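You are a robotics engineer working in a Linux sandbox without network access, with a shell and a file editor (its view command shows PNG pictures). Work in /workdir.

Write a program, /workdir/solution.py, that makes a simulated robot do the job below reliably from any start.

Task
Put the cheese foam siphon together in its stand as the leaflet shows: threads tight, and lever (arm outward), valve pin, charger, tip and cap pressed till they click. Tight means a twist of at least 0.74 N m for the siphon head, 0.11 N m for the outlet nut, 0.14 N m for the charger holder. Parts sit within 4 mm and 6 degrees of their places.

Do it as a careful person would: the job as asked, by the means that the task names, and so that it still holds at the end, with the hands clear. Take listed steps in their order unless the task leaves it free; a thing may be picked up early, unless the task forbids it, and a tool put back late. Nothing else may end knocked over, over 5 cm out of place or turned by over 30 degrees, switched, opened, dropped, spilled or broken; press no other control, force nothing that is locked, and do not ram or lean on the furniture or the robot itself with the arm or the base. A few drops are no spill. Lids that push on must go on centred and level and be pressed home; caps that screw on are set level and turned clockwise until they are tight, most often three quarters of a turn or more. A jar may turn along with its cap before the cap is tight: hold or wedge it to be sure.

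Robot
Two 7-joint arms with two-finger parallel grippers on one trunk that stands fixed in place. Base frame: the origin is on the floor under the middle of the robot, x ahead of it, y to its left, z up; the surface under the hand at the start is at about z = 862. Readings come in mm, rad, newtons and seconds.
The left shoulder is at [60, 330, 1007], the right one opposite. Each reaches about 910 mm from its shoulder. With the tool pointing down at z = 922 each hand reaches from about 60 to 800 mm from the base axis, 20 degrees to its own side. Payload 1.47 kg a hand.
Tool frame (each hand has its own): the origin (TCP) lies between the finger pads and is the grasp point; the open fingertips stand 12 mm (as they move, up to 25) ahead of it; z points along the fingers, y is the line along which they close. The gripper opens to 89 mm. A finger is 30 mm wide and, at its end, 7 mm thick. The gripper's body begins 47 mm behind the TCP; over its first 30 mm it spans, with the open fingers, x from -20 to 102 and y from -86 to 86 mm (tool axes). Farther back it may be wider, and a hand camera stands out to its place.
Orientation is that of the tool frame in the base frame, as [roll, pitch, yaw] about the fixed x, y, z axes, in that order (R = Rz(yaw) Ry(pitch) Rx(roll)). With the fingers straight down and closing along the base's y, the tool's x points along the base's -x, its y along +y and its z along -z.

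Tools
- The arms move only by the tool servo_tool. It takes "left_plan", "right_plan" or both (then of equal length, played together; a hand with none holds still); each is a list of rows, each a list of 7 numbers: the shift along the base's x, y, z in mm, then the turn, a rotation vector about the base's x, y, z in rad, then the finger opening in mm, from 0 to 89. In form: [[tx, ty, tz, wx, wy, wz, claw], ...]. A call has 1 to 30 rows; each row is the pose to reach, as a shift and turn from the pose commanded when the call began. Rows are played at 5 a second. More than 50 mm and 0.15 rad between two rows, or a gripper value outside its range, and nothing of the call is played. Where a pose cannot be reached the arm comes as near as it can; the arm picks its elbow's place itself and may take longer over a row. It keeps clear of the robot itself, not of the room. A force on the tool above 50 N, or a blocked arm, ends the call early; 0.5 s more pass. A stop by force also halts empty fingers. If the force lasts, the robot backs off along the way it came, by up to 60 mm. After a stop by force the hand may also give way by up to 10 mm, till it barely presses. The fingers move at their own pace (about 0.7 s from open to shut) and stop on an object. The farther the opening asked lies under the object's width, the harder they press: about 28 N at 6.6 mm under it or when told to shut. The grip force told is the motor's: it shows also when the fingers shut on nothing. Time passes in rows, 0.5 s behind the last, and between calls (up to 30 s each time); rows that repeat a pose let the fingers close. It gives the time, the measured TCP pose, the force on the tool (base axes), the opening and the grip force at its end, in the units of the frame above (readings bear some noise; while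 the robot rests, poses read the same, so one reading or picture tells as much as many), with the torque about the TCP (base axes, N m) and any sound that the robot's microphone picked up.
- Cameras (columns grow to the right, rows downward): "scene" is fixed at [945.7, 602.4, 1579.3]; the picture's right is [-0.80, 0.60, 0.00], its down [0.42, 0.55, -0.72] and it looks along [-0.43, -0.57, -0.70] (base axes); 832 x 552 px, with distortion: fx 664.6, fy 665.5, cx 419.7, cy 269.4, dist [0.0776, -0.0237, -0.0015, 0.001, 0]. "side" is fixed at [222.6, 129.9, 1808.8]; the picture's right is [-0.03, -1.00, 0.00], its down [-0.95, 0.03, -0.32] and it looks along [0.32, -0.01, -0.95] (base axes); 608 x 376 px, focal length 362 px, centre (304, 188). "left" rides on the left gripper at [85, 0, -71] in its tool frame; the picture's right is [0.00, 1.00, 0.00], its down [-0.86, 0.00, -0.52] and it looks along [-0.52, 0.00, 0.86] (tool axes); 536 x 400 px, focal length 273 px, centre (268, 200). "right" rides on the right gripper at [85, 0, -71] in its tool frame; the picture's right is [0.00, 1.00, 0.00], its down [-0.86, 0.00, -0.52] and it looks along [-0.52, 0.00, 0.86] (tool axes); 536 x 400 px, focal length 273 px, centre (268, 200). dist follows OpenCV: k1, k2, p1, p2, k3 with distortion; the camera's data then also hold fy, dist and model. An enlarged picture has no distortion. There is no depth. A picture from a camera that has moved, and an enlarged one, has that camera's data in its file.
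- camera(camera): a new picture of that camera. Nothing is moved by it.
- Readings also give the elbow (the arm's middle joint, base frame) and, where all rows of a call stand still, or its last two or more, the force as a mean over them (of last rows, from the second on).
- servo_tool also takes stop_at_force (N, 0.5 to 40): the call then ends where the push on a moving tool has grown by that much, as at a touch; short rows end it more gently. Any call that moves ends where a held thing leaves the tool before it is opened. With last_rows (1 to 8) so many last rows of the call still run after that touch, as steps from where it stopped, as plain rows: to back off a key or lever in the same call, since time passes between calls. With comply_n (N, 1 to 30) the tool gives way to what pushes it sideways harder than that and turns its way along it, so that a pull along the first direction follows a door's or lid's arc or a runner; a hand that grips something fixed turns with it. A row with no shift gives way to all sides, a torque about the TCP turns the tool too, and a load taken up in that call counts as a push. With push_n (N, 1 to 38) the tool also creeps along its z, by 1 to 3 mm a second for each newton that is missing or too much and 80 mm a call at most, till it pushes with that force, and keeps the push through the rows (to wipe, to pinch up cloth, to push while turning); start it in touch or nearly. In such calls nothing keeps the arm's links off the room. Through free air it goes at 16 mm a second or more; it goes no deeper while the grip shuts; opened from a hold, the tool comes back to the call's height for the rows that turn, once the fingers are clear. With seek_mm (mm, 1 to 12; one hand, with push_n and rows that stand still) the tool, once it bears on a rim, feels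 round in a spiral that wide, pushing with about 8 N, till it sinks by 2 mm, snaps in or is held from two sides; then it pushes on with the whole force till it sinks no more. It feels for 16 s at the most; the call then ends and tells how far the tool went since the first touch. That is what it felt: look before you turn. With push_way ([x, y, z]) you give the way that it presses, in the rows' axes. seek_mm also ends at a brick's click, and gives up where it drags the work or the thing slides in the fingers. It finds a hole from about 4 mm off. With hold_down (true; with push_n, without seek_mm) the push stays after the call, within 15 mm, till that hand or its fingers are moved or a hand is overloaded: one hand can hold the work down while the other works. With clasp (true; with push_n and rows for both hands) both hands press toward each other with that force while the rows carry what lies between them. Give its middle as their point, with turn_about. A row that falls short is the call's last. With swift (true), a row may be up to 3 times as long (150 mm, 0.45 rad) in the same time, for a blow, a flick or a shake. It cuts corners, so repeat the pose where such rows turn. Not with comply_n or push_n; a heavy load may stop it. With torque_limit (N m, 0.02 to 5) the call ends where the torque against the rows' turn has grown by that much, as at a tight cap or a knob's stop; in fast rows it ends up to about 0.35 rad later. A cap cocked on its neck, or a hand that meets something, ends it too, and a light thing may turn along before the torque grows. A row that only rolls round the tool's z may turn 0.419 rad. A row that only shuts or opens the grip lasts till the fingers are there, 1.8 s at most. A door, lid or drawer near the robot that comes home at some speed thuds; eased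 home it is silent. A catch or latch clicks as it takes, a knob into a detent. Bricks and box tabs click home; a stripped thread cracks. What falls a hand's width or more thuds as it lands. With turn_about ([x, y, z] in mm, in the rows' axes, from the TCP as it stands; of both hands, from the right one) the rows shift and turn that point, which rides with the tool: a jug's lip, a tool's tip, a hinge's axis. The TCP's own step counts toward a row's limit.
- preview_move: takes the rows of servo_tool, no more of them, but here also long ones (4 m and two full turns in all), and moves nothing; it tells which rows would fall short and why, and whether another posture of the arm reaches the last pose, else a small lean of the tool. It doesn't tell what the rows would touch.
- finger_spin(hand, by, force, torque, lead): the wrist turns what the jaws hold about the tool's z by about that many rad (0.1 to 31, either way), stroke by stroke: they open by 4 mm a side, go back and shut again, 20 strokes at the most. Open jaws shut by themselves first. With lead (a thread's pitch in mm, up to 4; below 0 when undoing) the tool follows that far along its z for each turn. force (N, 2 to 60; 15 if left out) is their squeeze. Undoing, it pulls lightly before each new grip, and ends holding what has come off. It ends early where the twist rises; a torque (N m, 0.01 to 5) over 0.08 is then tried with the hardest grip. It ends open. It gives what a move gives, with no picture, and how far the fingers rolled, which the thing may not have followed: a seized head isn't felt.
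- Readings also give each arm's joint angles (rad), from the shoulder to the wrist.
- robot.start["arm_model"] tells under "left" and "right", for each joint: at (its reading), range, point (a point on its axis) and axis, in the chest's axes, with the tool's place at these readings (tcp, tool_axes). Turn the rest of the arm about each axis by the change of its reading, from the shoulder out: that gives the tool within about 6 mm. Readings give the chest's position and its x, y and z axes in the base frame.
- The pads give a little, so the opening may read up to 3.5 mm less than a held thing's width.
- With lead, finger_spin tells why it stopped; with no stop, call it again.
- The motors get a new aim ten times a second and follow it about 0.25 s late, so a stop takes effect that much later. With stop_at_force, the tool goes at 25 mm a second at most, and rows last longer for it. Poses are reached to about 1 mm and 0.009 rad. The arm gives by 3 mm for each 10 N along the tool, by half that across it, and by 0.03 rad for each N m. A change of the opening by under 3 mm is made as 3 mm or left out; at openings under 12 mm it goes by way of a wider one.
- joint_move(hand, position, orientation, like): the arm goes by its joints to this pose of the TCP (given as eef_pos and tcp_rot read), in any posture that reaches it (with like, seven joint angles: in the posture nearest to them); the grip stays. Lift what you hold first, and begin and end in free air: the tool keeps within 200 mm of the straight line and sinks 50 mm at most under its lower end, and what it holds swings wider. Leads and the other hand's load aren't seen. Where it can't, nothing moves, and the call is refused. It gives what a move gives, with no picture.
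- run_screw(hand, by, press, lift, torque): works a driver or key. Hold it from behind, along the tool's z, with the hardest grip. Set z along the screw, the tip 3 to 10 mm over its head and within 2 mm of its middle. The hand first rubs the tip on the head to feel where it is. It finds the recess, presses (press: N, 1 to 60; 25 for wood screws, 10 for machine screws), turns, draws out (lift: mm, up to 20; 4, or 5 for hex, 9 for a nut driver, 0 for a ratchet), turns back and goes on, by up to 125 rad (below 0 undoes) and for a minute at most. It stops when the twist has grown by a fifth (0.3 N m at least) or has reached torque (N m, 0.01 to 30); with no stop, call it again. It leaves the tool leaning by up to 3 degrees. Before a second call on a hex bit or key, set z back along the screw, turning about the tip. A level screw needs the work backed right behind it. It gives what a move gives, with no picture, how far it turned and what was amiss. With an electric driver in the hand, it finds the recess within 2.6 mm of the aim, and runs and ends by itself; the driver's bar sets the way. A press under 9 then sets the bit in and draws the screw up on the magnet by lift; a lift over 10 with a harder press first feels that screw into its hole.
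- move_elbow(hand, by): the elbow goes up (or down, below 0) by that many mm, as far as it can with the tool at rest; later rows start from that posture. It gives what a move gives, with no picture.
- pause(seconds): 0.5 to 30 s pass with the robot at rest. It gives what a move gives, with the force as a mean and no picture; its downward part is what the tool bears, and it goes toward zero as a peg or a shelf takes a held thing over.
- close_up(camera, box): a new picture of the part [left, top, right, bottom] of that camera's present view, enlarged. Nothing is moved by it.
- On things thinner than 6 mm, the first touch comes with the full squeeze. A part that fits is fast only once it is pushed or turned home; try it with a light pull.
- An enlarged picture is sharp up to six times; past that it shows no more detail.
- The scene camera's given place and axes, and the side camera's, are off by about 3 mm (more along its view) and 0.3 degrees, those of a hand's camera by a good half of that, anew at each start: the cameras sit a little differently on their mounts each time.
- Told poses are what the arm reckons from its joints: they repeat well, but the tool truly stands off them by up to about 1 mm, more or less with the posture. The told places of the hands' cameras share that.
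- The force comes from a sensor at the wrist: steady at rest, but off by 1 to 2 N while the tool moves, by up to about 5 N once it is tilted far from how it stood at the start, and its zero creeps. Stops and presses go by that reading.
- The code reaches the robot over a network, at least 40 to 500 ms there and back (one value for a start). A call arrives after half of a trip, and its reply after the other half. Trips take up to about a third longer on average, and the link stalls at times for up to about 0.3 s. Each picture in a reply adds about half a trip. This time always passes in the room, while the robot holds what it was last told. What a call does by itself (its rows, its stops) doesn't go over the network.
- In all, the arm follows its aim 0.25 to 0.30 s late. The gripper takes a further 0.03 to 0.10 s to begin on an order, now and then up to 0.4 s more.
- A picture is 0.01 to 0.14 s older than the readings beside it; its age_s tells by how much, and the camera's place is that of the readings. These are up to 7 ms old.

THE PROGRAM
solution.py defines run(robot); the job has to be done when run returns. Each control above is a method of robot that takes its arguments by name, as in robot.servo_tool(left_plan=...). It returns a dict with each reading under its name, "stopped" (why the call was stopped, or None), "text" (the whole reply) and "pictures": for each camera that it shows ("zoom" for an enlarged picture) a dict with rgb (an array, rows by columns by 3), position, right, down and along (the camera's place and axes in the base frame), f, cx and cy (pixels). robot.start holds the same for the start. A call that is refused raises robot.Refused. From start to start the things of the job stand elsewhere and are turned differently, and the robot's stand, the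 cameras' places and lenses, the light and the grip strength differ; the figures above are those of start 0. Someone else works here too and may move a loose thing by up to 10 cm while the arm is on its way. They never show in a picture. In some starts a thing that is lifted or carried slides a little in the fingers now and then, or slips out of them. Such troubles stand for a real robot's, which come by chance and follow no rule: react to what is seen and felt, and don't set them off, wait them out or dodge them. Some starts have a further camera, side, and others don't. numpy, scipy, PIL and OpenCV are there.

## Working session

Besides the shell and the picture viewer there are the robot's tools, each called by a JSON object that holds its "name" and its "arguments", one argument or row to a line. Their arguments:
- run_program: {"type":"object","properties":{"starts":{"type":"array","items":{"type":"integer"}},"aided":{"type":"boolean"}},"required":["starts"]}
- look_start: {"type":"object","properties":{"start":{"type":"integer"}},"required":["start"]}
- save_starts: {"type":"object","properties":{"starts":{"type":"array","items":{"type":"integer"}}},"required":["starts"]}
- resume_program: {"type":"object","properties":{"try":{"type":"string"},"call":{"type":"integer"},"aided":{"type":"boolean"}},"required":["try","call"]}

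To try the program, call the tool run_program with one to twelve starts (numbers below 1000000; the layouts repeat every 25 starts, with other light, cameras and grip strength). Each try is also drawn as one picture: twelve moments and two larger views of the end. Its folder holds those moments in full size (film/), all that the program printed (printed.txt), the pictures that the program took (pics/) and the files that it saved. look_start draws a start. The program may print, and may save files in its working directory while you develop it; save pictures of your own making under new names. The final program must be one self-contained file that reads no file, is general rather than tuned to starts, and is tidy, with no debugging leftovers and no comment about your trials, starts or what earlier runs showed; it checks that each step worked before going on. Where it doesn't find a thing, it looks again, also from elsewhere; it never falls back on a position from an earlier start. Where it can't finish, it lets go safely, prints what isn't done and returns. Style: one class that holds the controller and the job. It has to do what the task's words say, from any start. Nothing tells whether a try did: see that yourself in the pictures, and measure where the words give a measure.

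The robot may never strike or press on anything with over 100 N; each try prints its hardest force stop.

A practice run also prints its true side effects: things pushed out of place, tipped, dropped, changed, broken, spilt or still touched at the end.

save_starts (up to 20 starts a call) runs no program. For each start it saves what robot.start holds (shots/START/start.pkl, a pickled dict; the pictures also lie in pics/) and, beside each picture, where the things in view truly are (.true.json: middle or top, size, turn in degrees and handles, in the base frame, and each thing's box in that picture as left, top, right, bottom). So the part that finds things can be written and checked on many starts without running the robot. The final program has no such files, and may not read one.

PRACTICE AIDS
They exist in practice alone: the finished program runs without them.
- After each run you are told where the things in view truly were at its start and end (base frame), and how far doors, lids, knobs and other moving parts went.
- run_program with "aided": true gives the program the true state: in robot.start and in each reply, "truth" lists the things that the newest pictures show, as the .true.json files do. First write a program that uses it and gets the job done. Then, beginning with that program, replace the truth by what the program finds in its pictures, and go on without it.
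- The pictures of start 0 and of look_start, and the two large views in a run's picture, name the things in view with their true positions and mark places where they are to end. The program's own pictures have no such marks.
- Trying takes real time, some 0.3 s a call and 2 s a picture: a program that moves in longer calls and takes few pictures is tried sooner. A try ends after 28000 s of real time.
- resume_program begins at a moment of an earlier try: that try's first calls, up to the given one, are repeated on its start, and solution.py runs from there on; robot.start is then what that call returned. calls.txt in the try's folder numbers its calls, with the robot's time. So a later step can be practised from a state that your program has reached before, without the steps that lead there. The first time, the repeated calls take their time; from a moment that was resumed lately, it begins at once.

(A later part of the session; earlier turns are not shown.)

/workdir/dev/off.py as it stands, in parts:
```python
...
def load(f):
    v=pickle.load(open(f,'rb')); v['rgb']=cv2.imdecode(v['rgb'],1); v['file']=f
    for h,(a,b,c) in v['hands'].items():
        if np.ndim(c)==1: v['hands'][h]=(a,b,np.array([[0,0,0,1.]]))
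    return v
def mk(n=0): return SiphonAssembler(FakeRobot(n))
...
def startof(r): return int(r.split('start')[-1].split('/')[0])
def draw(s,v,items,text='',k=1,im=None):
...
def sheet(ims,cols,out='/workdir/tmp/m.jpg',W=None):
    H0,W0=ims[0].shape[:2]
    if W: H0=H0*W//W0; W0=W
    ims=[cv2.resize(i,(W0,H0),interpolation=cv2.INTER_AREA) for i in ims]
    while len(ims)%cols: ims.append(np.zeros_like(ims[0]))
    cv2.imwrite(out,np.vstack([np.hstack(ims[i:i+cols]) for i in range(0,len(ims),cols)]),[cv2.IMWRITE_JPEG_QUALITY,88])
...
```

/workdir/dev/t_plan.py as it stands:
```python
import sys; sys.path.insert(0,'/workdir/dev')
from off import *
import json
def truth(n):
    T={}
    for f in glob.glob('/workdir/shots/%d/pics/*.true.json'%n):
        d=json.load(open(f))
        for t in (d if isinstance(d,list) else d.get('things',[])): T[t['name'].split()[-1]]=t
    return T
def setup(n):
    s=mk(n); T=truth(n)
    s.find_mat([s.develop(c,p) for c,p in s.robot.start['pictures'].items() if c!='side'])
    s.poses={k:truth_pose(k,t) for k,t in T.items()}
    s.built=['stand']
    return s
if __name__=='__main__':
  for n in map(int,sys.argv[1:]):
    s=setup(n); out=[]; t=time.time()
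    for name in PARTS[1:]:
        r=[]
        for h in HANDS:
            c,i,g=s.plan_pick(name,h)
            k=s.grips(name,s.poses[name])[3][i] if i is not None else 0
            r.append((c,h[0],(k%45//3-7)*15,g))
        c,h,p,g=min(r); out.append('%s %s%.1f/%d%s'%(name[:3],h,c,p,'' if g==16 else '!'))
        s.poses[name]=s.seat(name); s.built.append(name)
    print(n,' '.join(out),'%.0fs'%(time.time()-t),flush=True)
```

```bash
cd /workdir && ls dev && cat dev/mk dev/hook.py dev/off.py dev/dryall dev/brief dev/span; cat dev/e7* 
```

```text
brief
dry.py
dryall
e1.py
e2.py
e3.py
e4.py
e5.py
e6.py
e7.py
e8.py
e9.py
ed.py
hook.py
lib0.py
log
mk
mont.py
off.py
picks.py
rect.py
show.py
sol.py
soldev.py
span
t_all.py
t_col.py
t_fing.py
t_fit.py
t_guess.py
t_mount.py
t_plan.py
t_ref.py
t_rz.py
t_sits.py
#!/bin/bash
# mk [experiment [run call]]: build solution.py (with dev hooks if an experiment is named; with the saved state of run at call)
cd /workdir; cat src/*.py > dev/sol.py
if [ -n "$1" ]; then cat dev/sol.py dev/hook.py dev/$1.py > solution.py; else cp dev/sol.py solution.py; fi
if [ -n "$2" ]; then python3 -c "
import pickle,base64,zlib
print('SNAP=%r'%base64.b64encode(zlib.compress(pickle.load(open('runs/$2/snaps.pkl','rb'))[$3])))" >> solution.py; fi
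cat dev/sol.py dev/hook.py > dev/soldev.py
python3 -m py_compile solution.py && date

import time, pickle, traceback, sys
np.set_printoptions(precision=2,suppress=True,linewidth=170)
def truth_pose(n,t):
    c=np.array(t['centre'],float); a=np.radians(t['yaw']); H=t['size'][2]
    if n=='leaflet': return shift(c[0],c[1],850)@turn(Z,a+np.pi/2)@shift(-95.5,0,0)@turn(Y,LEAFLET_LEAN)
    if t['tilt']<30 and n!='lever': return shift(c-H/2*Z)@turn(Z,a)
    if n=='lever': return shift(c)@turn(Z,a-np.radians(22.5)+np.pi)@turn(X,-np.pi/2)@shift(-12.7,0,5)
    a+={'nut':-np.pi/2,'pin':-np.pi/2,'charger':np.pi}.get(n,0)
    return shift(c)@turn(Z,a)@turn(Y,np.pi/2)@shift(0,0,-H/2)
class Dev(SiphonAssembler):
    verbose=False
    def __init__(s,robot):
        s.truth={}; s.snaps={}; s.n=0; s.calls=0; s.tag=''; s.t0=time.time(); s.tcall=0
        super().__init__(robot); s.jot(robot.start)
    def jot(s,r):
        for t in r.get('truth') or []:
            n=t['name'].split()[-1]; o=s.truth.get(n); s.truth[n]=t
            if o and n in getattr(s,'poses',{}) and size(np.subtract(o['centre'],t['centre']))>6 and size(s.middle(n)-t['centre'])>7: print('   MOVED',n,o['centre'],t['centre'],'tilt',t['tilt'],'call',s.calls)
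    def tr(s,*names):
        for n in names:
            t=s.truth.get(n)
            if t: print('      truth',n,t['centre'],'yaw',t['yaw'],'tilt',t['tilt'],t['foot_top_z'])
    def snap(s):
        d={k:v for k,v in s.__dict__.items() if k not in('robot','state','cache','lenses','snaps')}
        d['lenses']={c:dict(p,rgb=p['rgb'].shape) for c,p in s.lenses.items()}
        d['state']={k:v for k,v in s.state.items() if k.startswith(HANDS)}
        s.snaps[s.calls]=pickle.dumps(d)
    @classmethod
    def resumed(c,robot):
        import base64,zlib
        s=c.__new__(c); s.__dict__.update(pickle.loads(zlib.decompress(base64.b64decode(SNAP))))
        for p in s.lenses.values(): p['rgb']=np.zeros(p['rgb'],np.uint8)
        s.robot=robot; s.state=dict(robot.start); s.cache={}; s.snaps={}; s.t0=time.time(); s.tcall=0; s.jot(robot.start)
        return s
    def peek(s,*names):
        s.command('camera',camera='scene'); s.tr(*names)
    def measure(s,name,pose,spread,views):
        p=SEATS[name][0]; b=s.poses[p]; s.sc=[]; q,score=super().measure(name,pose,spread,views); sc=np.reshape(s.sc,(-1,2))[-len(views):]
        print('   measure',name,[v['id'] for v in views],'score %.2f'%np.sort(sc,0)[-2:].mean(0).min(),'part moved',s.middle(name,q)-s.middle(name,pose),twist(pose,q),'siphon moved',place(s.poses[p]-b),twist(b,s.poses[p])[2:],'offset',*s.offset(name,q),s.err(name,q),s.err(p,s.poses[p]),*sc.T)
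        return q,score
    def fasten(s,name):
        ok=super().fasten(name)
        if name=='charger' and not s.clicks:
            h=min(HANDS,key=lambda h:size(place(s.tool(h)-s.poses[name]))); CROWN['charger']=48
            if s.crown(h,name,0.1):
                s.nudge(h,claw=0); s.nudge(h,4*Z,pace=1); print('PULLTEST FAILED?',s.force(h)); s.peek('charger','head'); s.nudge(h,-4*Z,pace=1); s.let_go(h)
        return ok
    sc=[]
    def sight(s,*a):
        g=super().sight(*a); s.sc=s.sc[-20:]+[g['score']]; return g
    def gather(s,hand,name,*a):
        s.tag='set'+name; return super().gather(hand,name,*a)
    def command(s,control,**k):
        s.snap(); t=time.time(); s.calls+=1
        try: r=super().command(control,**k)
        except s.robot.Refused as e:
            print('#%d REFUSED'%s.calls,control,k.get('hand'),np.array(k.get('position',0)),e); s.calls-=1; raise
        s.jot(r); s.tcall+=time.time()-t
        if control in('camera','close_up'):
            if 'heard' in r['text']: print('#%d'%s.calls,control,re.findall('heard.*',r['text']))
            return r
        h=k.get('hand') or ('left' if 'left_plan' in k else 'right')
        extra=[l[:230] for l in r['text'].split('\n') if not l.startswith(('clock','chest','left_','right_','left joints allow','right joints allow'))]
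        f=sys._getframe(1); who=[]
        while f and len(who)<3:
            if f.f_code.co_name not in('nudge','slide','swing','<genexpr>','reach','command','wrapper'): who.append(f.f_code.co_name)
            f=f.f_back
        o={a:(round(b,2) if isinstance(b,float) else b) for a,b in k.items() if not a.endswith('plan') and a not in('like','position','orientation','hand','push_way','turn_about')}
        if control=='joint_move':
            d=abs(s.joints(h)-k['like']).max()
            print('#%d t%.0f %s %s jm'%(s.calls,r['clock'],'<'.join(who[:2]),h[0]),np.array(k['position']).round(),'q',s.joints(h).round(1),'DEV %.2f'%d if d>0.25 else '',*extra)
        else:
            F=lambda v,d=1:','.join('%g'%(round(float(x),d)+0) for x in v)
            row=k[h+'_plan'][-1] if control=='servo_tool' else None
            print('#%d t%.0f %s %s'%(s.calls,r['clock'],'<'.join(who[:2]),h[0]),'%s r%.2f c%.0f'%(F(row[:3]),size(np.array(row[3:6])),row[6]) if row else control,*['%s=%s'%(a[:4],b) for a,b in o.items()],'->',F(r[h+'_eef_pos']),'F',F(r[h+'_contact_force']),'M',F(r[h+'_ft_torque'],2),'w%g g%.0f'%(r[h+'_gripper_width'],r[h+'_grasp_force']),'(%.0fs)'%(time.time()-t),*[e.replace('the force on the tool changed by as much as was asked','touch').replace("; the commanded pose now lies on the row's line, as far along as the tool got",'') for e in extra])
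        return r
    def develop(s,camera,picture):
        v=super().develop(camera,picture); s.n+=1; v['id']=s.n
        d=dict(v,truth=dict(s.truth),poses=dict(s.poses),held=dict(s.held),mat=s.mat,built=list(s.built),mount_error=dict(s.mount_error),mat_colour=dict(s.mat_colour))
        d['rgb']=cv2.imencode('.png',v['rgb'])[1]
        pickle.dump(d,open('v%03d_%s_%s.pkl'%(s.n,camera,s.tag),'wb'))
        return v
    def err(s,n,pose):
        t=s.truth.get(n)
        if not t: return ''
        c=carry(pose,np.array([12.3,0,-5.3]) if n=='lever' else np.array([0,0,162.]) if n=='leaflet' else t['size'][2]/2*Z)
        return 'err %s tilt %.0f/%d'%((c-t['centre']).round(1),np.degrees(np.arccos(np.clip(pose[2,2],-1,1))),t['tilt'])
    def note(s,g,n):
        ok=super().note(g,n)
        if 'pose' not in g: print('   NOT seen',g); return ok
        print('   seen' if ok else '   NOT seen',g['name'],'v%s'%g.get('view',{}).get('id'),'worth %.2f score %.2f shown %.2f'%(g['worth'],g['score'],g['shown']),s.middle(g['name'],g['pose']).round(1),s.err(g['name'],g['pose']))
        return ok
    def close_look(s,c,n,p):
        s.tag=n; return super().close_look(c,n,p)
    def scan(s,c):
        s.tag='scan'; return super().scan(c)
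for _m in 'work move_stand point_lever install relay put_down fetch pick line_up lower set_in screw press sits hunt calibrate turn_siphon examine plan_pick steady crown'.split():
    def wrapper(s,*a,_m=_m):
        if _m in('install','relay'): print('=====' if _m=='install' else '~~~~~',a[0],'call',s.calls,'real %.0f'%(time.time()-s.t0))
        n=a[0] if a and isinstance(a[0],str) else ''
        if n in HANDS and s.held[n]: n=s.held[n][0]
        try: r=getattr(SiphonAssembler,_m)(s,*a)
        except Exception:
            if _m=='work': traceback.print_exc(file=sys.stdout)
            raise
        if _m=='work': return
        if _m!='plan_pick' or sys._getframe(1).f_code.co_name!='put_down': print('  >',_m,n,bool(r) if isinstance(r,dict) else r,'FAILED' if not r else '',s.mount_error[n] if _m=='calibrate' else '')
        if _m in('lower','sits','press','put_down'): s.peek(n)
        return r
    setattr(Dev,_m,wrapper)
def finish(s):
    s.snap(); pickle.dump(s.snaps,open('snaps.pkl','wb'))
    import resource; print('real %.0f s, in calls %.0f s, cpu %.0f s, pictures %d, %d MB'%(time.time()-s.t0,s.tcall,time.process_time(),s.n,resource.getrusage(0).ru_maxrss/1000)); print(' '*2400)
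import sys,glob,pickle,cv2,numpy as np,time,os
sys.path.insert(0,'/workdir/dev')
import soldev
from soldev import *
class FakeRobot:
    def __init__(s,n): s.start=pickle.load(open('/workdir/shots/%d/start.pkl'%(n%25 if n%25<20 else 0),'rb'))
    class Refused(Exception): pass
def load(f):
    v=pickle.load(open(f,'rb')); v['rgb']=cv2.imdecode(v['rgb'],1); v['file']=f
    for h,(a,b,c) in v['hands'].items():
        if np.ndim(c)==1: v['hands'][h]=(a,b,np.array([[0,0,0,1.]]))
    return v
def mk(n=0): return SiphonAssembler(FakeRobot(n))
def runs(): return sorted(glob.glob('/workdir/runs/00[67]_start*'))
def startof(r): return int(r.split('start')[-1].split('/')[0])
def draw(s,v,items,text='',k=1,im=None):
    if im is None:
        im=(255*(v['rgb'][:,:,::-1]/255.)**0.6).astype(np.uint8)
        im=cv2.resize(im,None,fx=k,fy=k,interpolation=cv2.INTER_CUBIC)
    for name,pose,col in items:
        P=carry(pose,s.outline(name,pose,place(v['pose']))[0]) if isinstance(name,str) else carry(pose,name)
        for p in (s.project(v,P)+.5)*k-.5:
            if abs(p).max()<5000: cv2.circle(im,(int(round(p[0]*16)),int(round(p[1]*16))),14,col,-1,cv2.LINE_AA,4)
    cv2.putText(im,text,(4,16),0,0.5,(0,255,255),1)
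    return im
def sheet(ims,cols,out='/workdir/tmp/m.jpg',W=None):
    H0,W0=ims[0].shape[:2]
    if W: H0=H0*W//W0; W0=W
    ims=[cv2.resize(i,(W0,H0),interpolation=cv2.INTER_AREA) for i in ims]
    while len(ims)%cols: ims.append(np.zeros_like(ims[0]))
    cv2.imwrite(out,np.vstack([np.hstack(ims[i:i+cols]) for i in range(0,len(ims),cols)]),[cv2.IMWRITE_JPEG_QUALITY,88])
def at(run,call):
    s=mk(startof(run)); d=pickle.loads(pickle.load(open('/workdir/runs/%s/snaps.pkl'%run,'rb'))[call]); d.pop('lenses')
    s.__dict__.update(d); return s
def plan_view(s,text='',k=0.62):
    im=np.full((int(750*k),int(860*k),3),235,np.uint8)
    px=lambda p:(int((430-p[1])*k),int((950-p[0])*k))
    cv2.fillPoly(im,[np.array([px(carry(s.mat,np.r_[MAT_HALF*c,0])) for c in((1,1),(1,-1),(-1,-1),(-1,1))])],(200,230,200))
    for h in HANDS: cv2.circle(im,px(s.shoulder[h]),int(540*k),(255,150,150),1)
    for n,p in s.poses.items():
        for b in s.balls_at(n,p): cv2.circle(im,px(b),max(int(b[3]*k),1),(150,150,150),-1)
    for n,p in s.poses.items(): cv2.putText(im,n[:3],px(s.middle(n)+(-4,14,0)),0,.4,(0,0,200),1)
    cv2.putText(im,text,(4,16),0,.6,(0,0,0),1); return im
#!/bin/bash
cd /workdir; dev/mk >/dev/null; export OMP_NUM_THREADS=1 OPENBLAS_NUM_THREADS=1
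echo "$@" | xargs -n1 -P2 python3 dev/dry.py > tmp/dry.txt 2>&1
grep -v '^The siphon' tmp/dry.txt | sed 's/| [a-z]* [lr][012]\.[0-9]\/[-0-9]* /./g' | cut -c1-420
#!/bin/bash
# brief RUN [from] [to]: only the notable lines
sed -n "/${2:-.}/,/${3:-^real}/p" /workdir/runs/$1/printed.txt | tr -s ' ' | python3 -c "
import sys,re
for l in sys.stdin:
    l=l.rstrip(); l=re.sub(r' q \[.*?\]','',l); l=re.sub(r'np\.\w+\(([\d.]{1,4}|inf)\d*\)',r'\1',l)
    keep=re.search('^=====|^~~~|FAILED|MOVED|REFUSED|Traceback|Error|  File|^Not|^The|heard|^real',l)
    m=re.search(r'seen .*worth ([\d.]+).*err \[(.*?)\]',l)
    if m: keep=' NOT' not in l and max(abs(float(x)) for x in m[2].split())>4
    m=re.search(r'measure .*score ([\d.]+) part moved \[(.*?)\]',l)
    if m: keep=float(m[1])<.33 or max(abs(float(x)) for x in m[2].split())>2.5
    m=re.search(r'plan_pick \w+ \(([\d.]+|inf)',l)
    if m: keep=float(m[1])>4
    m=re.search(r' F (\S+) M',l)
    if m and max(abs(float(x)) for x in m[1].split(','))>14 and 'push' not in l: keep=True
    if keep: print(l[:${W:-170}],end=' ' if l.startswith('=====') else '\n')
"
#!/usr/bin/env python3
# span RUN a b [width]: log lines between call numbers
import sys,re
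r,a,b=sys.argv[1],int(sys.argv[2]),int(sys.argv[3]); W=int(sys.argv[4]) if len(sys.argv)>4 else 150
n=0; out=0
for l in open('/workdir/runs/%s/printed.txt'%r):
    m=re.match(r'#(\d+) ',l)
    if m: n=int(m[1])
    if a<=n<=b and re.match(r'#|=====|~~~| +(>|seen|NOT|measure|truth)',l) and not re.search(r'(observe|park)<\w+ \w (jm|0,0,0)',l):
        l=re.sub(' +',' ',l.rstrip()); l=re.sub(r'np\.\w+\(([\d.]{1,4}|inf)\d*\)',r'\1',l); l=re.sub(r'stopped in row \d+ \(\w+ hand\): ','',l); l=re.sub(r' t\d+','',l,count=1)
        l=re.sub(r' M \S+| q \[.*?\]|\{.*','',l)
        print(l[:W+120*('measure' in l)]); out+=1
        if out>70: print('...'); break
def run(robot):
    s=Dev.resumed(robot) if 'SNAP' in globals() else Dev(robot)
    try:
        if s.done:
            s.done+=itertools.takewhile(s.install,PARTS[len(s.done):]); s.withdraw(); print(s.done)
        else: s.run()
        s.peek(*PARTS)
    except Exception: traceback.print_exc(file=sys.stdout)
    finish(s)
```

```bash
cd /workdir; cat dev/dry.py
```

```text
"""kinematic dry run of the planning on true poses"""
import sys; sys.path.insert(0,'/workdir/dev')
from off import *
from t_plan import truth
class Dry(SiphonAssembler):
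    def __init__(s,n):
        super().__init__(FakeRobot(n)); s.T={k:truth_pose(k,t) for k,t in truth(n).items()}; s.out=[]; s.calls=0; s.n=n
        if os.path.exists('/workdir/tmp/poses%d.pkl'%n): s.T.update(pickle.load(open('/workdir/tmp/poses%d.pkl'%n,'rb')))
    def setq(s,h,q):
        t=s.links(h,q)[0]; s.state[h+'_joint angles']=list(q); s.state[h+'_eef_pos']=list(place(t)); s.state[h+'_tcp_rot']=angles(t)
    def command(s,c,**k):
        s.calls+=1
        if c=='joint_move': s.setq(k['hand'],np.array(k['like']))
        elif c=='servo_tool':
            h='left' if 'left_plan' in k else 'right'; t0=s.tool(h); q=s.joints(h)
            for row in k[h+'_plan'][::-1][::3][::-1]:
                goal=displaced(t0,np.zeros(3),np.array(row[:6]))
                for _ in range(8):
                    tools=s.links(h,q+np.r_[np.zeros((1,7)),1e-4*np.eye(7)])[0]
                    m=np.c_[(place(goal)-place(tools))/150,Rotation.from_matrix(goal[:3,:3]@tools[:,:3,:3].swapaxes(1,2)).as_rotvec()]
                    if size(m[0])<1e-4: break
                    J=(m[0]-m[1:])/1e-4; q=np.clip(q+J@np.linalg.solve(J.T@J+1e-3*np.eye(6),m[0]),*s.limits[h].T)
            s.setq(h,q); f=sys._getframe(2)
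            while f.f_code.co_name in('slide','steer'): f=f.f_back
            if size(place(s.tool(h)-goal))>2: s.out.append('SHORT(%s %.0f)'%(f.f_code.co_name,size(place(s.tool(h)-goal))))
            w=row[6]; g=0
            if f.f_code.co_name=='pick' and w in(0,28): w=SQUASHED.get(f.f_locals['name'],f.f_locals['width']); g=28
            elif f.f_code.co_name=='steady' and w==0: w=61; g=28
            elif s.held[h] : w=s.opening(h); g=28
            s.state[h+'_gripper_width']=w; s.state[h+'_grasp_force']=g
            if 'push_n' in k: s.clicks+=1
        return {'stopped':None,'text':''}
    def find_mat(s,v): s.mat=pickle.load(open('/workdir/tmp/mats.pkl','rb'))[s.n]; return True
    def find_leaflet(s): s.poses['leaflet']=s.T.get('leaflet',s.mat@shift(237,0,-12)@turn(Y,.52))
    def hunt(s,names):
        for k in set(names)&set(s.T): s.poses[k]=s.settled(k,s.T[k],place(s.T[k])+380*Z)
        return True
    def look_again(s,h,name,*a): return {'pose':s.poses[name]}
    def shoot(s,h,*a): return {'pose':s.tool(h)@s.mount[h]}
    def measure(s,name,pose,spread,views):
        if len(views)<2+(name not in s.built): s.out.append('VIEWS%d'%len(views))
        return pose,[True,True]
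    def reach(s,hand,routes,costs=0.0,**o):
        r=super().reach(hand,routes,costs,**o)
        if r is None:
            k=s.rank(hand,routes,costs,**o); ob=s.obstacles(hand); f=sys._getframe(1).f_code.co_name
            s.out.append('<%s %s n%d c%s>'%(f,hand[0],len(k),s.clearance(hand,np.array([s.joints(hand)]+[q[2] for q in k[:1]]),ob).round()))
            d={k:v for k,v in s.__dict__.items() if k not in('robot','cache','lenses')}
            pickle.dump((d,hand,routes,costs,o),open('/workdir/tmp/fail%d_%s.pkl'%(s.n,f),'wb'))
        return r
    def centre(s,*a): return True
    def likeness(s,*a): return [1]
    def sight(s,v,g,sp): return {'score':-size(twist(g['lever'],s.seat('lever')))}
    def read_turn(s,*a): return True
    def wind(s,h,name,stroke):
        if stroke!=STROKE: s.out.append('STROKE%.1f'%stroke)
        return True
    def plan_pick(s,name,onward):
        r=super().plan_pick(name,onward)
        if sys._getframe(1).f_code.co_name not in('put_down','in_the_way'):
            k=abs(s.grips(name,s.poses[name])[3][r[2]])-1 if r[1] else 37
            s.out.append('%s%s %s%.1f/%d%s'%('| ' if onward==s.ways_in else '~',name[:3],(r[1] or '-')[0],r[0],(k%75//5-7)*15+1000*(k//75),'' if r[3]==16 else '!'))
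        return r
for m in 'move_stand point_lever pick put_down line_up steady crown press screw turn_siphon calibrate make_room'.split():
    def w(s,*a,m=m):
        r=getattr(SiphonAssembler,m)(s,*a)
        if not r: s.out.append('FAIL-'+m)
        if m=='pick' and a[0]=='stand': s.out.append(str(s.site[:2].round()))
        return r
    setattr(Dry,m,w)
if __name__=='__main__':
    for n in map(int,sys.argv[1:]):
        s=Dry(n); t=time.time()
        try: s.run()
        except Exception: traceback.print_exc(-1,file=sys.stdout)
        print(n,' '.join(s.out),'calls',s.calls,'%.0fs'%(time.time()-t),flush=True)
```

```bash
cd /workdir && grep -h "left the tool\|left_the" runs/0{17,18,19,20,21}_*/printed.txt | tr -s ' ' | cut -c1-260 | head -40; W=200 dev/brief 021_start35 | head -70
```

```text
#480 t1099 pick<fetch r 6.2,0.3,59.7 r0.00 c0 -> 514.2,-287,948.7 F 0.2,-0.7,0.5 M 0.1,0,-0.07 w0 g21 (3s) stopped in row 4 (right hand): the held thing left the tool; the commanded pose is now the measured one
#74 t216 put_down<relay l jm [424. 75. 945.] q [0.3 0.4 0. 1.6 0. 1.2 0. ] DEV 0.62 stopped (left hand): the held thing left the tool; the commanded pose is now the measured one
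#521 t852 pick<fetch l 1.8,3,59.9 r0.00 c0 -> 404.4,22.7,952.1 F 0.4,0,-0.2 M -0.01,0.06,-0.02 w0 g17 (3s) stopped in row 4 (left hand): the held thing left the tool; the commanded pose is now the measured one
#548 t883 pick<fetch l 0.9,3.4,59.9 r0.00 c0 -> 407.7,21.3,951.3 F 0.3,-0.1,0.3 M 0.02,0.05,-0.02 w0 g17 (2s) stopped in row 4 (left hand): the held thing left the tool; the commanded pose is now the measured one
#90 t201 pick<fetch l -5.1,0.9,59.8 r0.00 c0 -> 525.1,284.4,1058.8 F -0.6,-0.7,-0.2 M 0.11,-0.08,0.04 w0 g22 (2s) stopped in row 5 (left hand): the held thing left the tool; the commanded pose is now the measured one
#58 t116 pick<fetch r 9.9,-16.9,56.7 r0.00 c0 -> 498.4,209.5,1011.3 F -0.6,0.6,-0.9 M 0.14,0.1,-0.07 w43.5 g27 (3s) stopped in row 6 (right hand): the held thing left the tool; the commanded pose is now the measured one
#151 t233 pick<fetch r -4.5,-2.6,59.8 r0.00 c0 -> 486.9,-168.9,1064.7 F 0.4,-0.5,0.1 M 0.08,0.07,0.02 w0 g19 (2s) stopped in row 5 (right hand): the held thing left the tool; the commanded pose is now the measured one
#74 t158 put_down<relay r jm [ 356. -190. 938.] q [ 0.6 0.2 0. 1.7 -0. 1.2 -1. ] DEV 0.81 stopped (right hand): the held thing left the tool; the commanded pose is now the measured one
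#71 t151 pick<fetch l -10.1,1.8,59.1 r0.00 c0 -> 605.7,-103.3,1066 F -0.2,-0.3,0.1 M 0.01,-0.03,0.02 w7.1 g3 (2s) stopped in row 5 (left hand): the held thing left the tool; the commanded pose is now the measured one
 seen leaflet v5 worth 1.31 score 0.72 shown 0.97 [855.7 65.4 974.3] err [-16.2 0.7 5. ] tilt 30/0
 seen charger v15 worth 1.04 score 0.75 shown 1.00 [650.2 217.5 865.6] err [-1. -3.2 -5.3] tilt 88/90
 seen cap v16 worth 1.09 score 0.79 shown 1.00 [376.1 247. 863.2] err [-5.9 -3. -7.8] tilt 0/0
 seen pin v17 worth 1.02 score 0.56 shown 1.00 [495.2 -17.1 859.2] err [-0.8 -0.1 -6.8] tilt 92/90
 seen nut v18 worth 1.04 score 0.59 shown 1.00 [401.9 136.8 876.6] err [ 0.9 -4.2 3.6] tilt 89/90
 seen lever v20 worth 0.84 score 0.66 shown 1.00 [625.1 66.8 861.6] err [-2.6 -6.2 -6.4] tilt 93/93
 > plan_pick lever (4.26, 'right', 450, 16)
===== bottle call 50 real 252  MOVED lever [627.0, 72.0, 868.0] [754.0, -63.0, 856.0] tilt 93 call 70
#71 REFUSED joint_move right [ 514.22 84.12 1029.54] it found no way there; nothing moved
 > line_up bottle False FAILED
 measure bottle [30, 31, 32] score 0.08 part moved [0. 0. 0.] [-0. -0. 0.] siphon moved [-1.31 -0.58 -0.36] [0.] offset [ -1.88 0.19 -86.17] [-0. -0. 0.] err [ 10. -17.3 55.2] tilt 0/6 err [-1.9 -1.1 
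 measure bottle [30, 31, 32] score 0.20 part moved [-0.3 0.18 -1.44] [-0.04 -0.02 -0. ] siphon moved [-0.1 -0.12 -0.13] [0.] offset [ -3.3 2.94 -84.94] [ 0.04 0.02 -0. ] err [ 9.7 -17.1 53.8] tilt 3/6
 > line_up bottle False FAILED
 measure bottle [33, 34, 35] score 0.16 part moved [0. 0. 0.] [ 0. 0. -0.] siphon moved [ 0.26 0.23 -0.37] [-0.] offset [ -0.98 -0.48 -87.08] [-0. -0. 0.] err [ 10.4 -17.5 55.6] tilt 0/6 err [-1.8 -1.
 measure bottle [33, 34, 35] score 0.12 part moved [0. 0. 0.] [ 0. 0. -0.] siphon moved [ 0.04 0.01 -0.1 ] [0.] offset [ -0.93 -0.47 -87.18] [-0. -0. 0.] err [ 10.4 -17.5 55.6] tilt 0/6 err [-1.7 -1. 
 > line_up bottle False FAILED
 MOVED bottle [498.0, -170.0, 937.0] [494.0, -164.0, 935.0] tilt 0 call 103
 > set_in bottle False FAILED
 > pick bottle False FAILED
 > examine bottle None FAILED
 > pick bottle False FAILED
 > examine bottle None FAILED
 > examine bottle None FAILED
 > examine bottle None FAILED
 > examine bottle None FAILED
 > examine bottle None FAILED
===== sieve call 278 real 694 ===== gasket call 308 real 747 ===== head call 339 real 801  measure head [135, 136] score 0.20 part moved [-0.6 -0.85 -0.85] [-0. -0. 0.01] siphon moved [-0.59 -1.13 -0.45] [-0.] offset [-0.11 -0.16 0.41] [ 0. 0. -0.] err [-0.4 -1.2 0.4] tilt 0/0 err [-0.3 -1
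===== lever call 421 real 1036  > pick lever False FAILED
 > examine lever None FAILED
 > plan_pick lever (inf, None, None, None)
~~~~~ lever call 464 real 1214
 > plan_pick lever (7.03, 'right', 4786, 7)
 > pick lever False FAILED
 > plan_pick lever (8.97, 'right', 9289, 7)
 measure lever [162, 163, 164] score 0.55 part moved [-2.38 -2.52 -0.37] [-0.03 -0. -0.04] siphon moved [-0.82 0.71 -0.66] [-0.] offset [ 2.04 3.27 -19.06] [0.03 0. 0.04] err [-1.8 -0.6 -1.3] tilt 2/2
 > sits lever False FAILED
#521 t788 press<fasten l 0,0,0 r0.00 c0 push=26 -> 499.3,105.2,1068.3 F -4,3.1,24.7 M 0.04,0.17,0.02 w0 g23 (5s) heard: snap
===== pin call 530 real 1359 #541 REFUSED joint_move right [ 535.65 88.1 1117.2 ] it found no way there; nothing moved
#541 REFUSED joint_move right [ 524.8 84.88 1117.2 ] it found no way there; nothing moved
#541 REFUSED joint_move right [ 535.65 88.1 1117.2 ] it found no way there; nothing moved
#541 REFUSED joint_move right [ 530.43 85.78 1117.2 ] it found no way there; nothing moved
#541 REFUSED joint_move right [ 535.65 88.1 1117.2 ] it found no way there; nothing moved
 measure pin [171, 172, 173] score 0.55 part moved [-1.92 -0.29 -2.55] [-0.04 -0.05 -0.01] siphon moved [ 0.91 -0.27 0.7 ] [-0.01] offset [ 1.45 0.66 -20.17] [ 0.04 0.04 -0. ] err [-1. -0.1 -0.1] tilt
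#555 t845 set_in<install r 0,0,-7 r0.00 c0 stop=25 -> 528.6,85.2,1066.1 F -0.6,-2.1,8.5 M 0.39,0,-0.03 w8.1 g28 (5s) heard: snap
===== nut call 565 real 1448 ===== charger call 643 real 1750 #666 t1032 set_in<install l 0,0,-6 r0.00 c0 stop=25 -> 520.1,94.6,1087.7 F 0.5,1.9,13.5 M -0.06,0.04,0.12 w18 g28 (5s) heard: snap
===== holder call 675 real 1829 ===== tip call 754 real 2150 #765 REFUSED joint_move left [ 535.72 120.16 1202.06] it found no way there; nothing moved
#782 t1236 set_in<install l 0,0,-8.2 r0.00 c0 stop=25 -> 538.9,121.7,1084.5 F -1.5,1.5,8.6 M -0.02,0.1,0.07 w18.8 g28 (8s) heard: snap
===== cap call 792 real 2277 #827 t1311 press<fasten l 0,0,0 r0.00 c0 push=26 -> 525.4,104.8,1136.4 F -2,1.6,25.7 M 0,0.04,0.02 w0 g22 (5s) heard: snap
The siphon is put together.
real 2385 s, in calls 1932 s, cpu 288 s, pictures 208, 810 MB
```

```bash
cd /workdir && dev/span 021_start35 52 72 170; echo; dev/span 021_start35 100 200 170
```

```text
#52 pick<fetch r jm [510. 185. 979.]
 seen bottle v29 worth 1.08 score 0.60 shown 1.00 [484.4 233.5 934.5] err [-0.6 -1.5 0.4] tilt 0/0
#54 pick<fetch r -11.1,24.2,-14.7 r0.00 c78 stop=6 -> 498.3,209.2,963.6 F -0.9,0.1,-1.2 w78 g0 (1s)
#55 pick<fetch r -8.8,15.7,-10.9 r0.00 c78 stop=6 -> 490.1,225.4,953.2 F -0.8,0.2,-0.9 w78 g0 (1s)
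#56 pick<fetch r -2,1.7,-2 r0.01 c78 stop=6 -> 487.5,226.7,951.5 F -0.6,0.1,-1.1 w78 g0 (1s)
#57 pick<fetch r 0,0,0 r0.00 c0 -> 488.2,226.7,951.6 F -0.2,0.4,1.4 w61.5 g28 (2s)
#58 pick<fetch r 9.9,-16.9,56.7 r0.00 c0 -> 498.4,209.5,1011.3 F -0.6,0.6,-0.9 w43.5 g27 (3s) the held thing left the tool; the commanded pose is now the measured one
 > pick bottle True
 > fetch bottle right
#59 line_up<set_in r jm [ 520. 85. 1100.]
#60 line_up<set_in r jm [ 520. 85. 1030.]
#61 line_up<set_in r jm [ 516. 84. 1030.]
#62 line_up<set_in r jm [ 520. 85. 1030.]
#63 line_up<set_in r jm [ 527. 82. 1098.]
#64 line_up<set_in r jm [ 518. 84. 1030.]
#65 line_up<set_in r jm [ 517. 86. 1087.]
#66 line_up<set_in r jm [ 518. 84. 1030.]
#67 line_up<set_in r jm [ 517. 76. 1182.]
#68 line_up<set_in r jm [ 516. 84. 1030.]
#69 line_up<set_in r jm [ 500. 194. 1095.]
#70 line_up<set_in r jm [ 710. -6. 1028.]
#71 REFUSED joint_move right [ 514.22 84.12 1029.54] it found no way there; nothing moved
#71 line_up<set_in r jm [ 586. 78. 1169.]
#72 line_up<set_in r jm [ 520. 85. 1030.]
 > line_up bottle False FAILED

#100 put_down<set_in r jm [ 512. -194. 1002.]
#101 put_down<set_in r -0.1,-1.7,-49.5 r0.01 c0 stop=4 -> 512.8,-192.6,1009 F -0.7,1,-1.6 w42.9 g25 (2s) touch
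#102 put_down<set_in r -0.6,-1.2,-60.4 r0.01 c0 stop=3 -> 512.4,-194.3,1009.1 F -0.3,0.4,-0.9 w42.9 g26 (2s) touch
#103 let_go<put_down r 0,0,0 r0.00 c73 -> 512.4,-194.2,1009.1 F -0.5,0.1,-1.2 w72.5 g0 (2s)
#104 let_go<put_down r 19.4,-33.8,22.4 r0.00 c73 -> 531.8,-227.4,1031.4 F -0.7,0,-1.4 w72.8 g0 (1s)
 > put_down bottle True
 truth bottle [495.0, -164.0, 934.0] yaw -137.0 tilt 0 [862.0, 1007.0]
 > set_in bottle False FAILED
 > plan_pick bottle (0.11, 'right', 1236, 16)
#106 pick<fetch r 0,0,0 r0.00 c78 -> 531.5,-227.1,1031.3 F -0.5,-0.3,-1.4 w77.7 g0 (2s)
#107 pick<fetch r jm [ 536. -235. 979.]
 NOT seen bottle v41 worth 0.55 score 0.57 shown 1.00 [ 494.6 -166.1 934.8] err [-0.4 -2.1 0.7] tilt 0/0
 > pick bottle False FAILED
#117 overlook<survey l jm [ 494. 258. 1138.]
#122 overlook<survey r 0,0,0 r0.00 c89 -> 536.1,-235,979 F -0.6,0,-1.3 w88.4 g0 (1s)
#123 overlook<survey r jm [ 540. -124. 1138.]
 NOT seen bottle v47 worth 0.38 score 0.57 shown 1.00 [ 495.1 -164.8 935.9] err [ 0.1 -0.8 1.8] tilt 0/0
#139 overlook<examine l jm [ 478. 85. 1149.]
 NOT seen bottle v54 worth 0.35 score 0.19 shown 1.00 [508.5 63.1 939.4] err [ 13.5 227.1 5.3] tilt 21/0
 > examine bottle None FAILED
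#142 overlook<examine r jm [ 463. -187. 1150.]
 seen bottle v55 worth 1.10 score 0.61 shown 1.00 [ 494. -165.3 936.2] err [-1. -1.3 2.1] tilt 0/0
 > examine bottle True
 > hunt True
 > plan_pick bottle (0.17, 'right', 7707, 16)
#144 pick<fetch r 0,0,0 r0.00 c60 -> 463,-186.7,1149.7 F 0.2,-0.6,0.1 w59.7 g0 (2s)
#145 pick<fetch r jm [ 478. -174. 1069.]
 seen bottle v56 worth 1.07 score 0.59 shown 1.00 [ 494.4 -165.2 936.2] err [-0.6 -1.2 2.1] tilt 0/0
#147 pick<fetch r 6.9,4.4,-28.8 r0.00 c60 stop=6 -> 484.5,-170.3,1039.9 F 0.1,-0.3,0.1 w59.7 g0 (2s)
#148 pick<fetch r 5.3,2.5,-21.1 r0.01 c60 stop=6 -> 490.4,-168,1018.9 F 0.1,-0.2,-0.2 w59.7 g0 (2s)
#149 pick<fetch r 0.1,0.6,-3 r0.00 c60 stop=6 -> 490,-167,1015.8 F -0.1,-0.5,0.1 w59.7 g0 (1s)
#150 pick<fetch r 0,0,0 r0.00 c0 -> 490.1,-167,1016 F -0.1,-0.2,-0.2 w44.1 g28 (2s)
#151 pick<fetch r -4.5,-2.6,59.8 r0.00 c0 -> 486.9,-168.9,1064.7 F 0.4,-0.5,0.1 w0 g19 (2s) the held thing left the tool; the commanded pose is now the measured one
#152 pick<fetch r 0,0,0 r0.00 c60 -> 486.8,-169,1064.4 F 0.2,-0.4,0.2 w60 g0 (1s)
#153 pick<fetch r -12.4,-7,53.1 r0.00 c60 -> 474.4,-176,1117.8 F 0.2,-0.3,0 w60 g0 (1s)
 > pick bottle False FAILED
#154 overlook<survey l jm [ 494. 258. 1138.]
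#159 overlook<survey r 0,0,0 r0.00 c89 -> 474.4,-176,1117.7 F -0.1,-0.4,0.1 w88.7 g0 (1s)
#160 overlook<survey r jm [ 505. -102. 1139.]
 NOT seen bottle v59 worth 0.29 score 0.16 shown 0.86 [ 463.1 -215.1 939.3] err [-29.9 -50.1 5.2] tilt 1/0
#178 overlook<examine l jm [ 481. 137. 1153.]
 NOT seen bottle v71 worth 0.35 score 0.19 shown 1.00 [529.2 107.6 944.8] err [ 36.2 272.6 10.7] tilt 12/0
 > examine bottle None FAILED
#180 overlook<survey l jm [ 601. 321. 1078.]
#185 overlook<survey r jm [ 605. -164. 1078.]
 NOT seen bottle v74 worth 0.35 score 0.19 shown 0.63 [563.8 183.6 939.6] err [ 70.8 348.6 5.5] tilt 0/0
```

```bash
cd /workdir && dev/span 021_start44 64 110 170; tail -5 runs/021_start44/printed.txt | cut -c1-200
```

```text
#64 pick<fetch l 0,0,0 r0.00 c60 -> 446.6,26.7,1072.5 F 0,0,0.3 w59.6 g0 (2s)
#65 pick<fetch l jm [ 588. -100. 1065.]
 seen bottle v31 worth 1.13 score 0.62 shown 1.00 [ 617.3 -105. 936.9] err [ 2.3 -0. 2.8] tilt 0/0
#67 pick<fetch l 14.6,-1.9,-25.4 r0.00 c60 stop=6 -> 602.6,-101.4,1040.1 F -0.2,0,0.6 w59.6 g0 (1s)
#68 pick<fetch l 11,-2.9,-19.7 r0.01 c60 stop=6 -> 614.4,-105.2,1020 F -0.3,0.4,0.4 w59.6 g0 (1s)
#69 pick<fetch l 0.6,0.6,-2.2 r0.00 c60 stop=6 -> 614.4,-104.2,1018.5 F -0.3,-0.1,0.1 w59.6 g0 (1s)
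#70 pick<fetch l 0,0,0 r0.00 c0 -> 614.4,-104.4,1019.1 F -0.4,-0.5,2.7 w43.5 g28 (2s)
#71 pick<fetch l -10.1,1.8,59.1 r0.00 c0 -> 605.7,-103.3,1066 F -0.2,-0.3,0.1 w7.1 g3 (2s) the held thing left the tool; the commanded pose is now the measured one
 > pick bottle True
 > fetch bottle left
#72 line_up<set_in l jm [ 481. 27. 1167.]
#73 line_up<set_in l jm [ 481. 27. 1097.]
 > line_up bottle False FAILED
#74 set_in<install l 0,0,10 r0.00 c0 -> 480.7,27.2,1106.9 F -0.3,0.1,0.2 w0 g22 (1s)
#75 set_in<install l 0,0,30 r0.00 c0 -> 481,27.6,1136.3 F -0.4,0.3,-0.3 w0 g22 (1s)
 measure bottle [32, 33] score 0.07 part moved [0. 0. 0.] [ 0. -0. 0.] siphon moved [-0.62 1.01 -0.38] [-0.] offset [-0.62 1.01 -0.38] [ 0. 0. -0.] err [-136.2 148.1 3.5] tilt 0/14 err [ 1.2 0.2 -0.4] tilt 0/0 [0.54 0.5 ] [0.09 0.05]
 > sits bottle None FAILED
 truth bottle [620.0, -121.0, 939.0] yaw -2.0 tilt 14 [859.0, 1019.0]
 > set_in bottle False FAILED
#83 overlook<survey l 0,0,0 r0.00 c89 -> 366.9,497.7,1157.1 F -0.7,-0.2,0.1 w88.8 g0 (1s)
#84 overlook<survey l jm [ 602. 106. 1141.]
#89 overlook<survey r jm [ 369. -171. 1141.]
 NOT seen bottle v36 worth 0.32 score 0.18 shown 0.90 [676.9 46.3 935.5] err [ 29.9 288.3 54.4] tilt 0/90
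#105 overlook<examine l jm [ 478. 57. 1151.]
 NOT seen bottle v46 worth 0.30 score 0.17 shown 1.00 [512.9 37.7 918.5] err [-134. 279.7 37.5] tilt 67/90
 > examine bottle None FAILED
#107 overlook<examine l jm [ 638. 66. 1149.]
 NOT seen bottle v47 worth 0.28 score 0.15 shown 0.89 [673.3 46.6 931.6] err [ 26.3 288.6 50.5] tilt 1/90
 > examine bottle None FAILED
#109 overlook<survey l jm [ 716. 71. 1079.]
      truth holder [285.0, -142.0, 875.0] yaw -44.0 tilt 90 [862.0, 889.0]
      truth tip [433.0, -83.0, 871.0] yaw -25.0 tilt 90 [862.0, 881.0]
      truth cap [374.0, -12.0, 871.0] yaw 37.0 tilt 0 [862.0, 880.0]
real 603 s, in calls 316 s, cpu 115 s, pictures 121, 801 MB
                                                                                                                                                                                                        
```

```bash
cd /workdir && grep -E "^#(59|60|61|62|70|72) " runs/021_start35/printed.txt | tr -s ' ' | cut -c1-330; cat > tmp/b.py <<'E'
import sys; sys.path.insert(0,'/workdir/dev')
from off import *
ims=[]
for r in ['021_start31','021_start33','021_start35','021_start40','021_start42','021_start43','021_start44','019_start34','019_start39']:
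    fs=sorted(glob.glob('runs/%s/v*_bottle.pkl'%r))
    if fs:
        v=load(fs[min(1,len(fs)-1)]); ims.append(draw(None,v,[],r))
for f in ['021_start35/v041*','021_start35/v047*','021_start44/v034*']:
    v=load(glob.glob('runs/'+f)[0]); ims.append(draw(None,v,[],f))
sheet(ims,4,W=400)
E
python3 tmp/b.py
```

```text
#59 t117 line_up<set_in r jm [ 520. 85. 1100.] q [ 0.4 0.5 0. 1.3 1. 1.6 -1.8] 
#60 t118 line_up<set_in r jm [ 520. 85. 1030.] q [ 0.3 0.5 0.1 1.4 1. 1.5 -2. ] 
#61 t120 line_up<set_in r jm [ 516. 84. 1030.] q [ 0.4 0.2 0.1 1.9 1.3 0.9 -1.9] 
#62 t121 line_up<set_in r jm [ 520. 85. 1030.] q [ 0.3 0.5 0.1 1.4 1. 1.5 -2. ] 
#70 t138 line_up<set_in r jm [ 710. -6. 1028.] q [ 1.2 0.6 -0.8 1.7 0.1 0.3 -0.4] 
#72 t144 line_up<set_in r jm [ 520. 85. 1030.] q [ 0.4 0.5 0. 1.4 1. 1.5 -2. ] 
```

View /workdir/tmp/m.jpg

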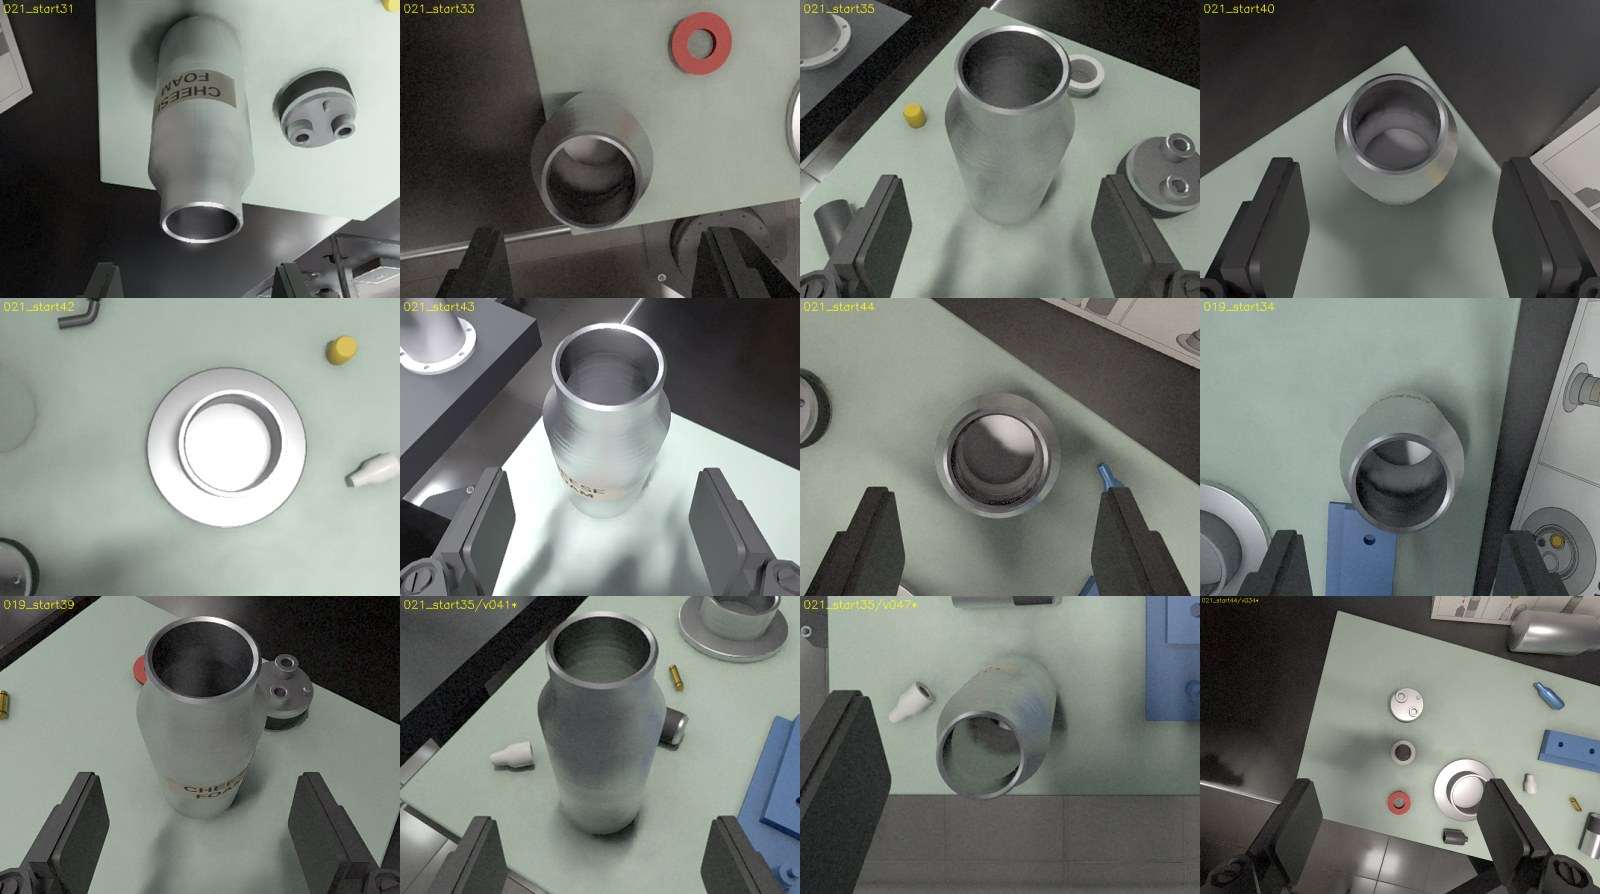

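```bash
cd /workdir && cat > tmp/b.py <<'E'
import sys; sys.path.insert(0,'/workdir/dev')
from off import *
ims=[]
for r in ['021_start43','021_start33','021_start40','019_start44']:
    fs=sorted(glob.glob('runs/%s/v*_lever.pkl'%r)); s=mk(startof(r))
    for f in (fs[:2]+fs[-1:]):
        v=load(f); ims.append(draw(s,v,[],f[5:]))
sheet(ims,3,W=500)
E
python3 tmp/b.py; W=200 dev/brief 021_start43 | tail -12; W=200 dev/brief 021_start33 | grep -i -A12 "= lever" | head -40
```

```text
~~~~~ lever call 270 real 987
 > plan_pick lever (inf, None, None, None)
 > relay lever False FAILED
~~~~~ holder call 270 real 987
 > plan_pick lever (inf, None, None, None)
~~~~~ lever call 286 real 1021
 > plan_pick lever (inf, None, None, None)
 > relay lever False FAILED
 > fetch lever None FAILED
 > install lever False FAILED
Not fitted: lever, pin, nut, charger, holder, tip, cap
real 1025 s, in calls 591 s, cpu 206 s, pictures 73, 924 MB
===== lever call 282 real 888  > plan_pick lever (11.4, 'left', 4572, 6)
~~~~~ lever call 282 real 888
 > plan_pick lever (6.18, 'left', 4752, 7)
 > pick lever False FAILED
 > plan_pick lever (6.21, 'left', 4752, 7)
 > pick lever False FAILED
 > plan_pick lever (6.26, 'left', 4752, 7)
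 > pick lever False FAILED
 > plan_pick lever (6.34, 'left', 4752, 7)
 > pick lever False FAILED
 > plan_pick lever (6.34, 'left', 4752, 7)
 > pick lever False FAILED
 > plan_pick lever (6.39, 'left', 4752, 7)
```

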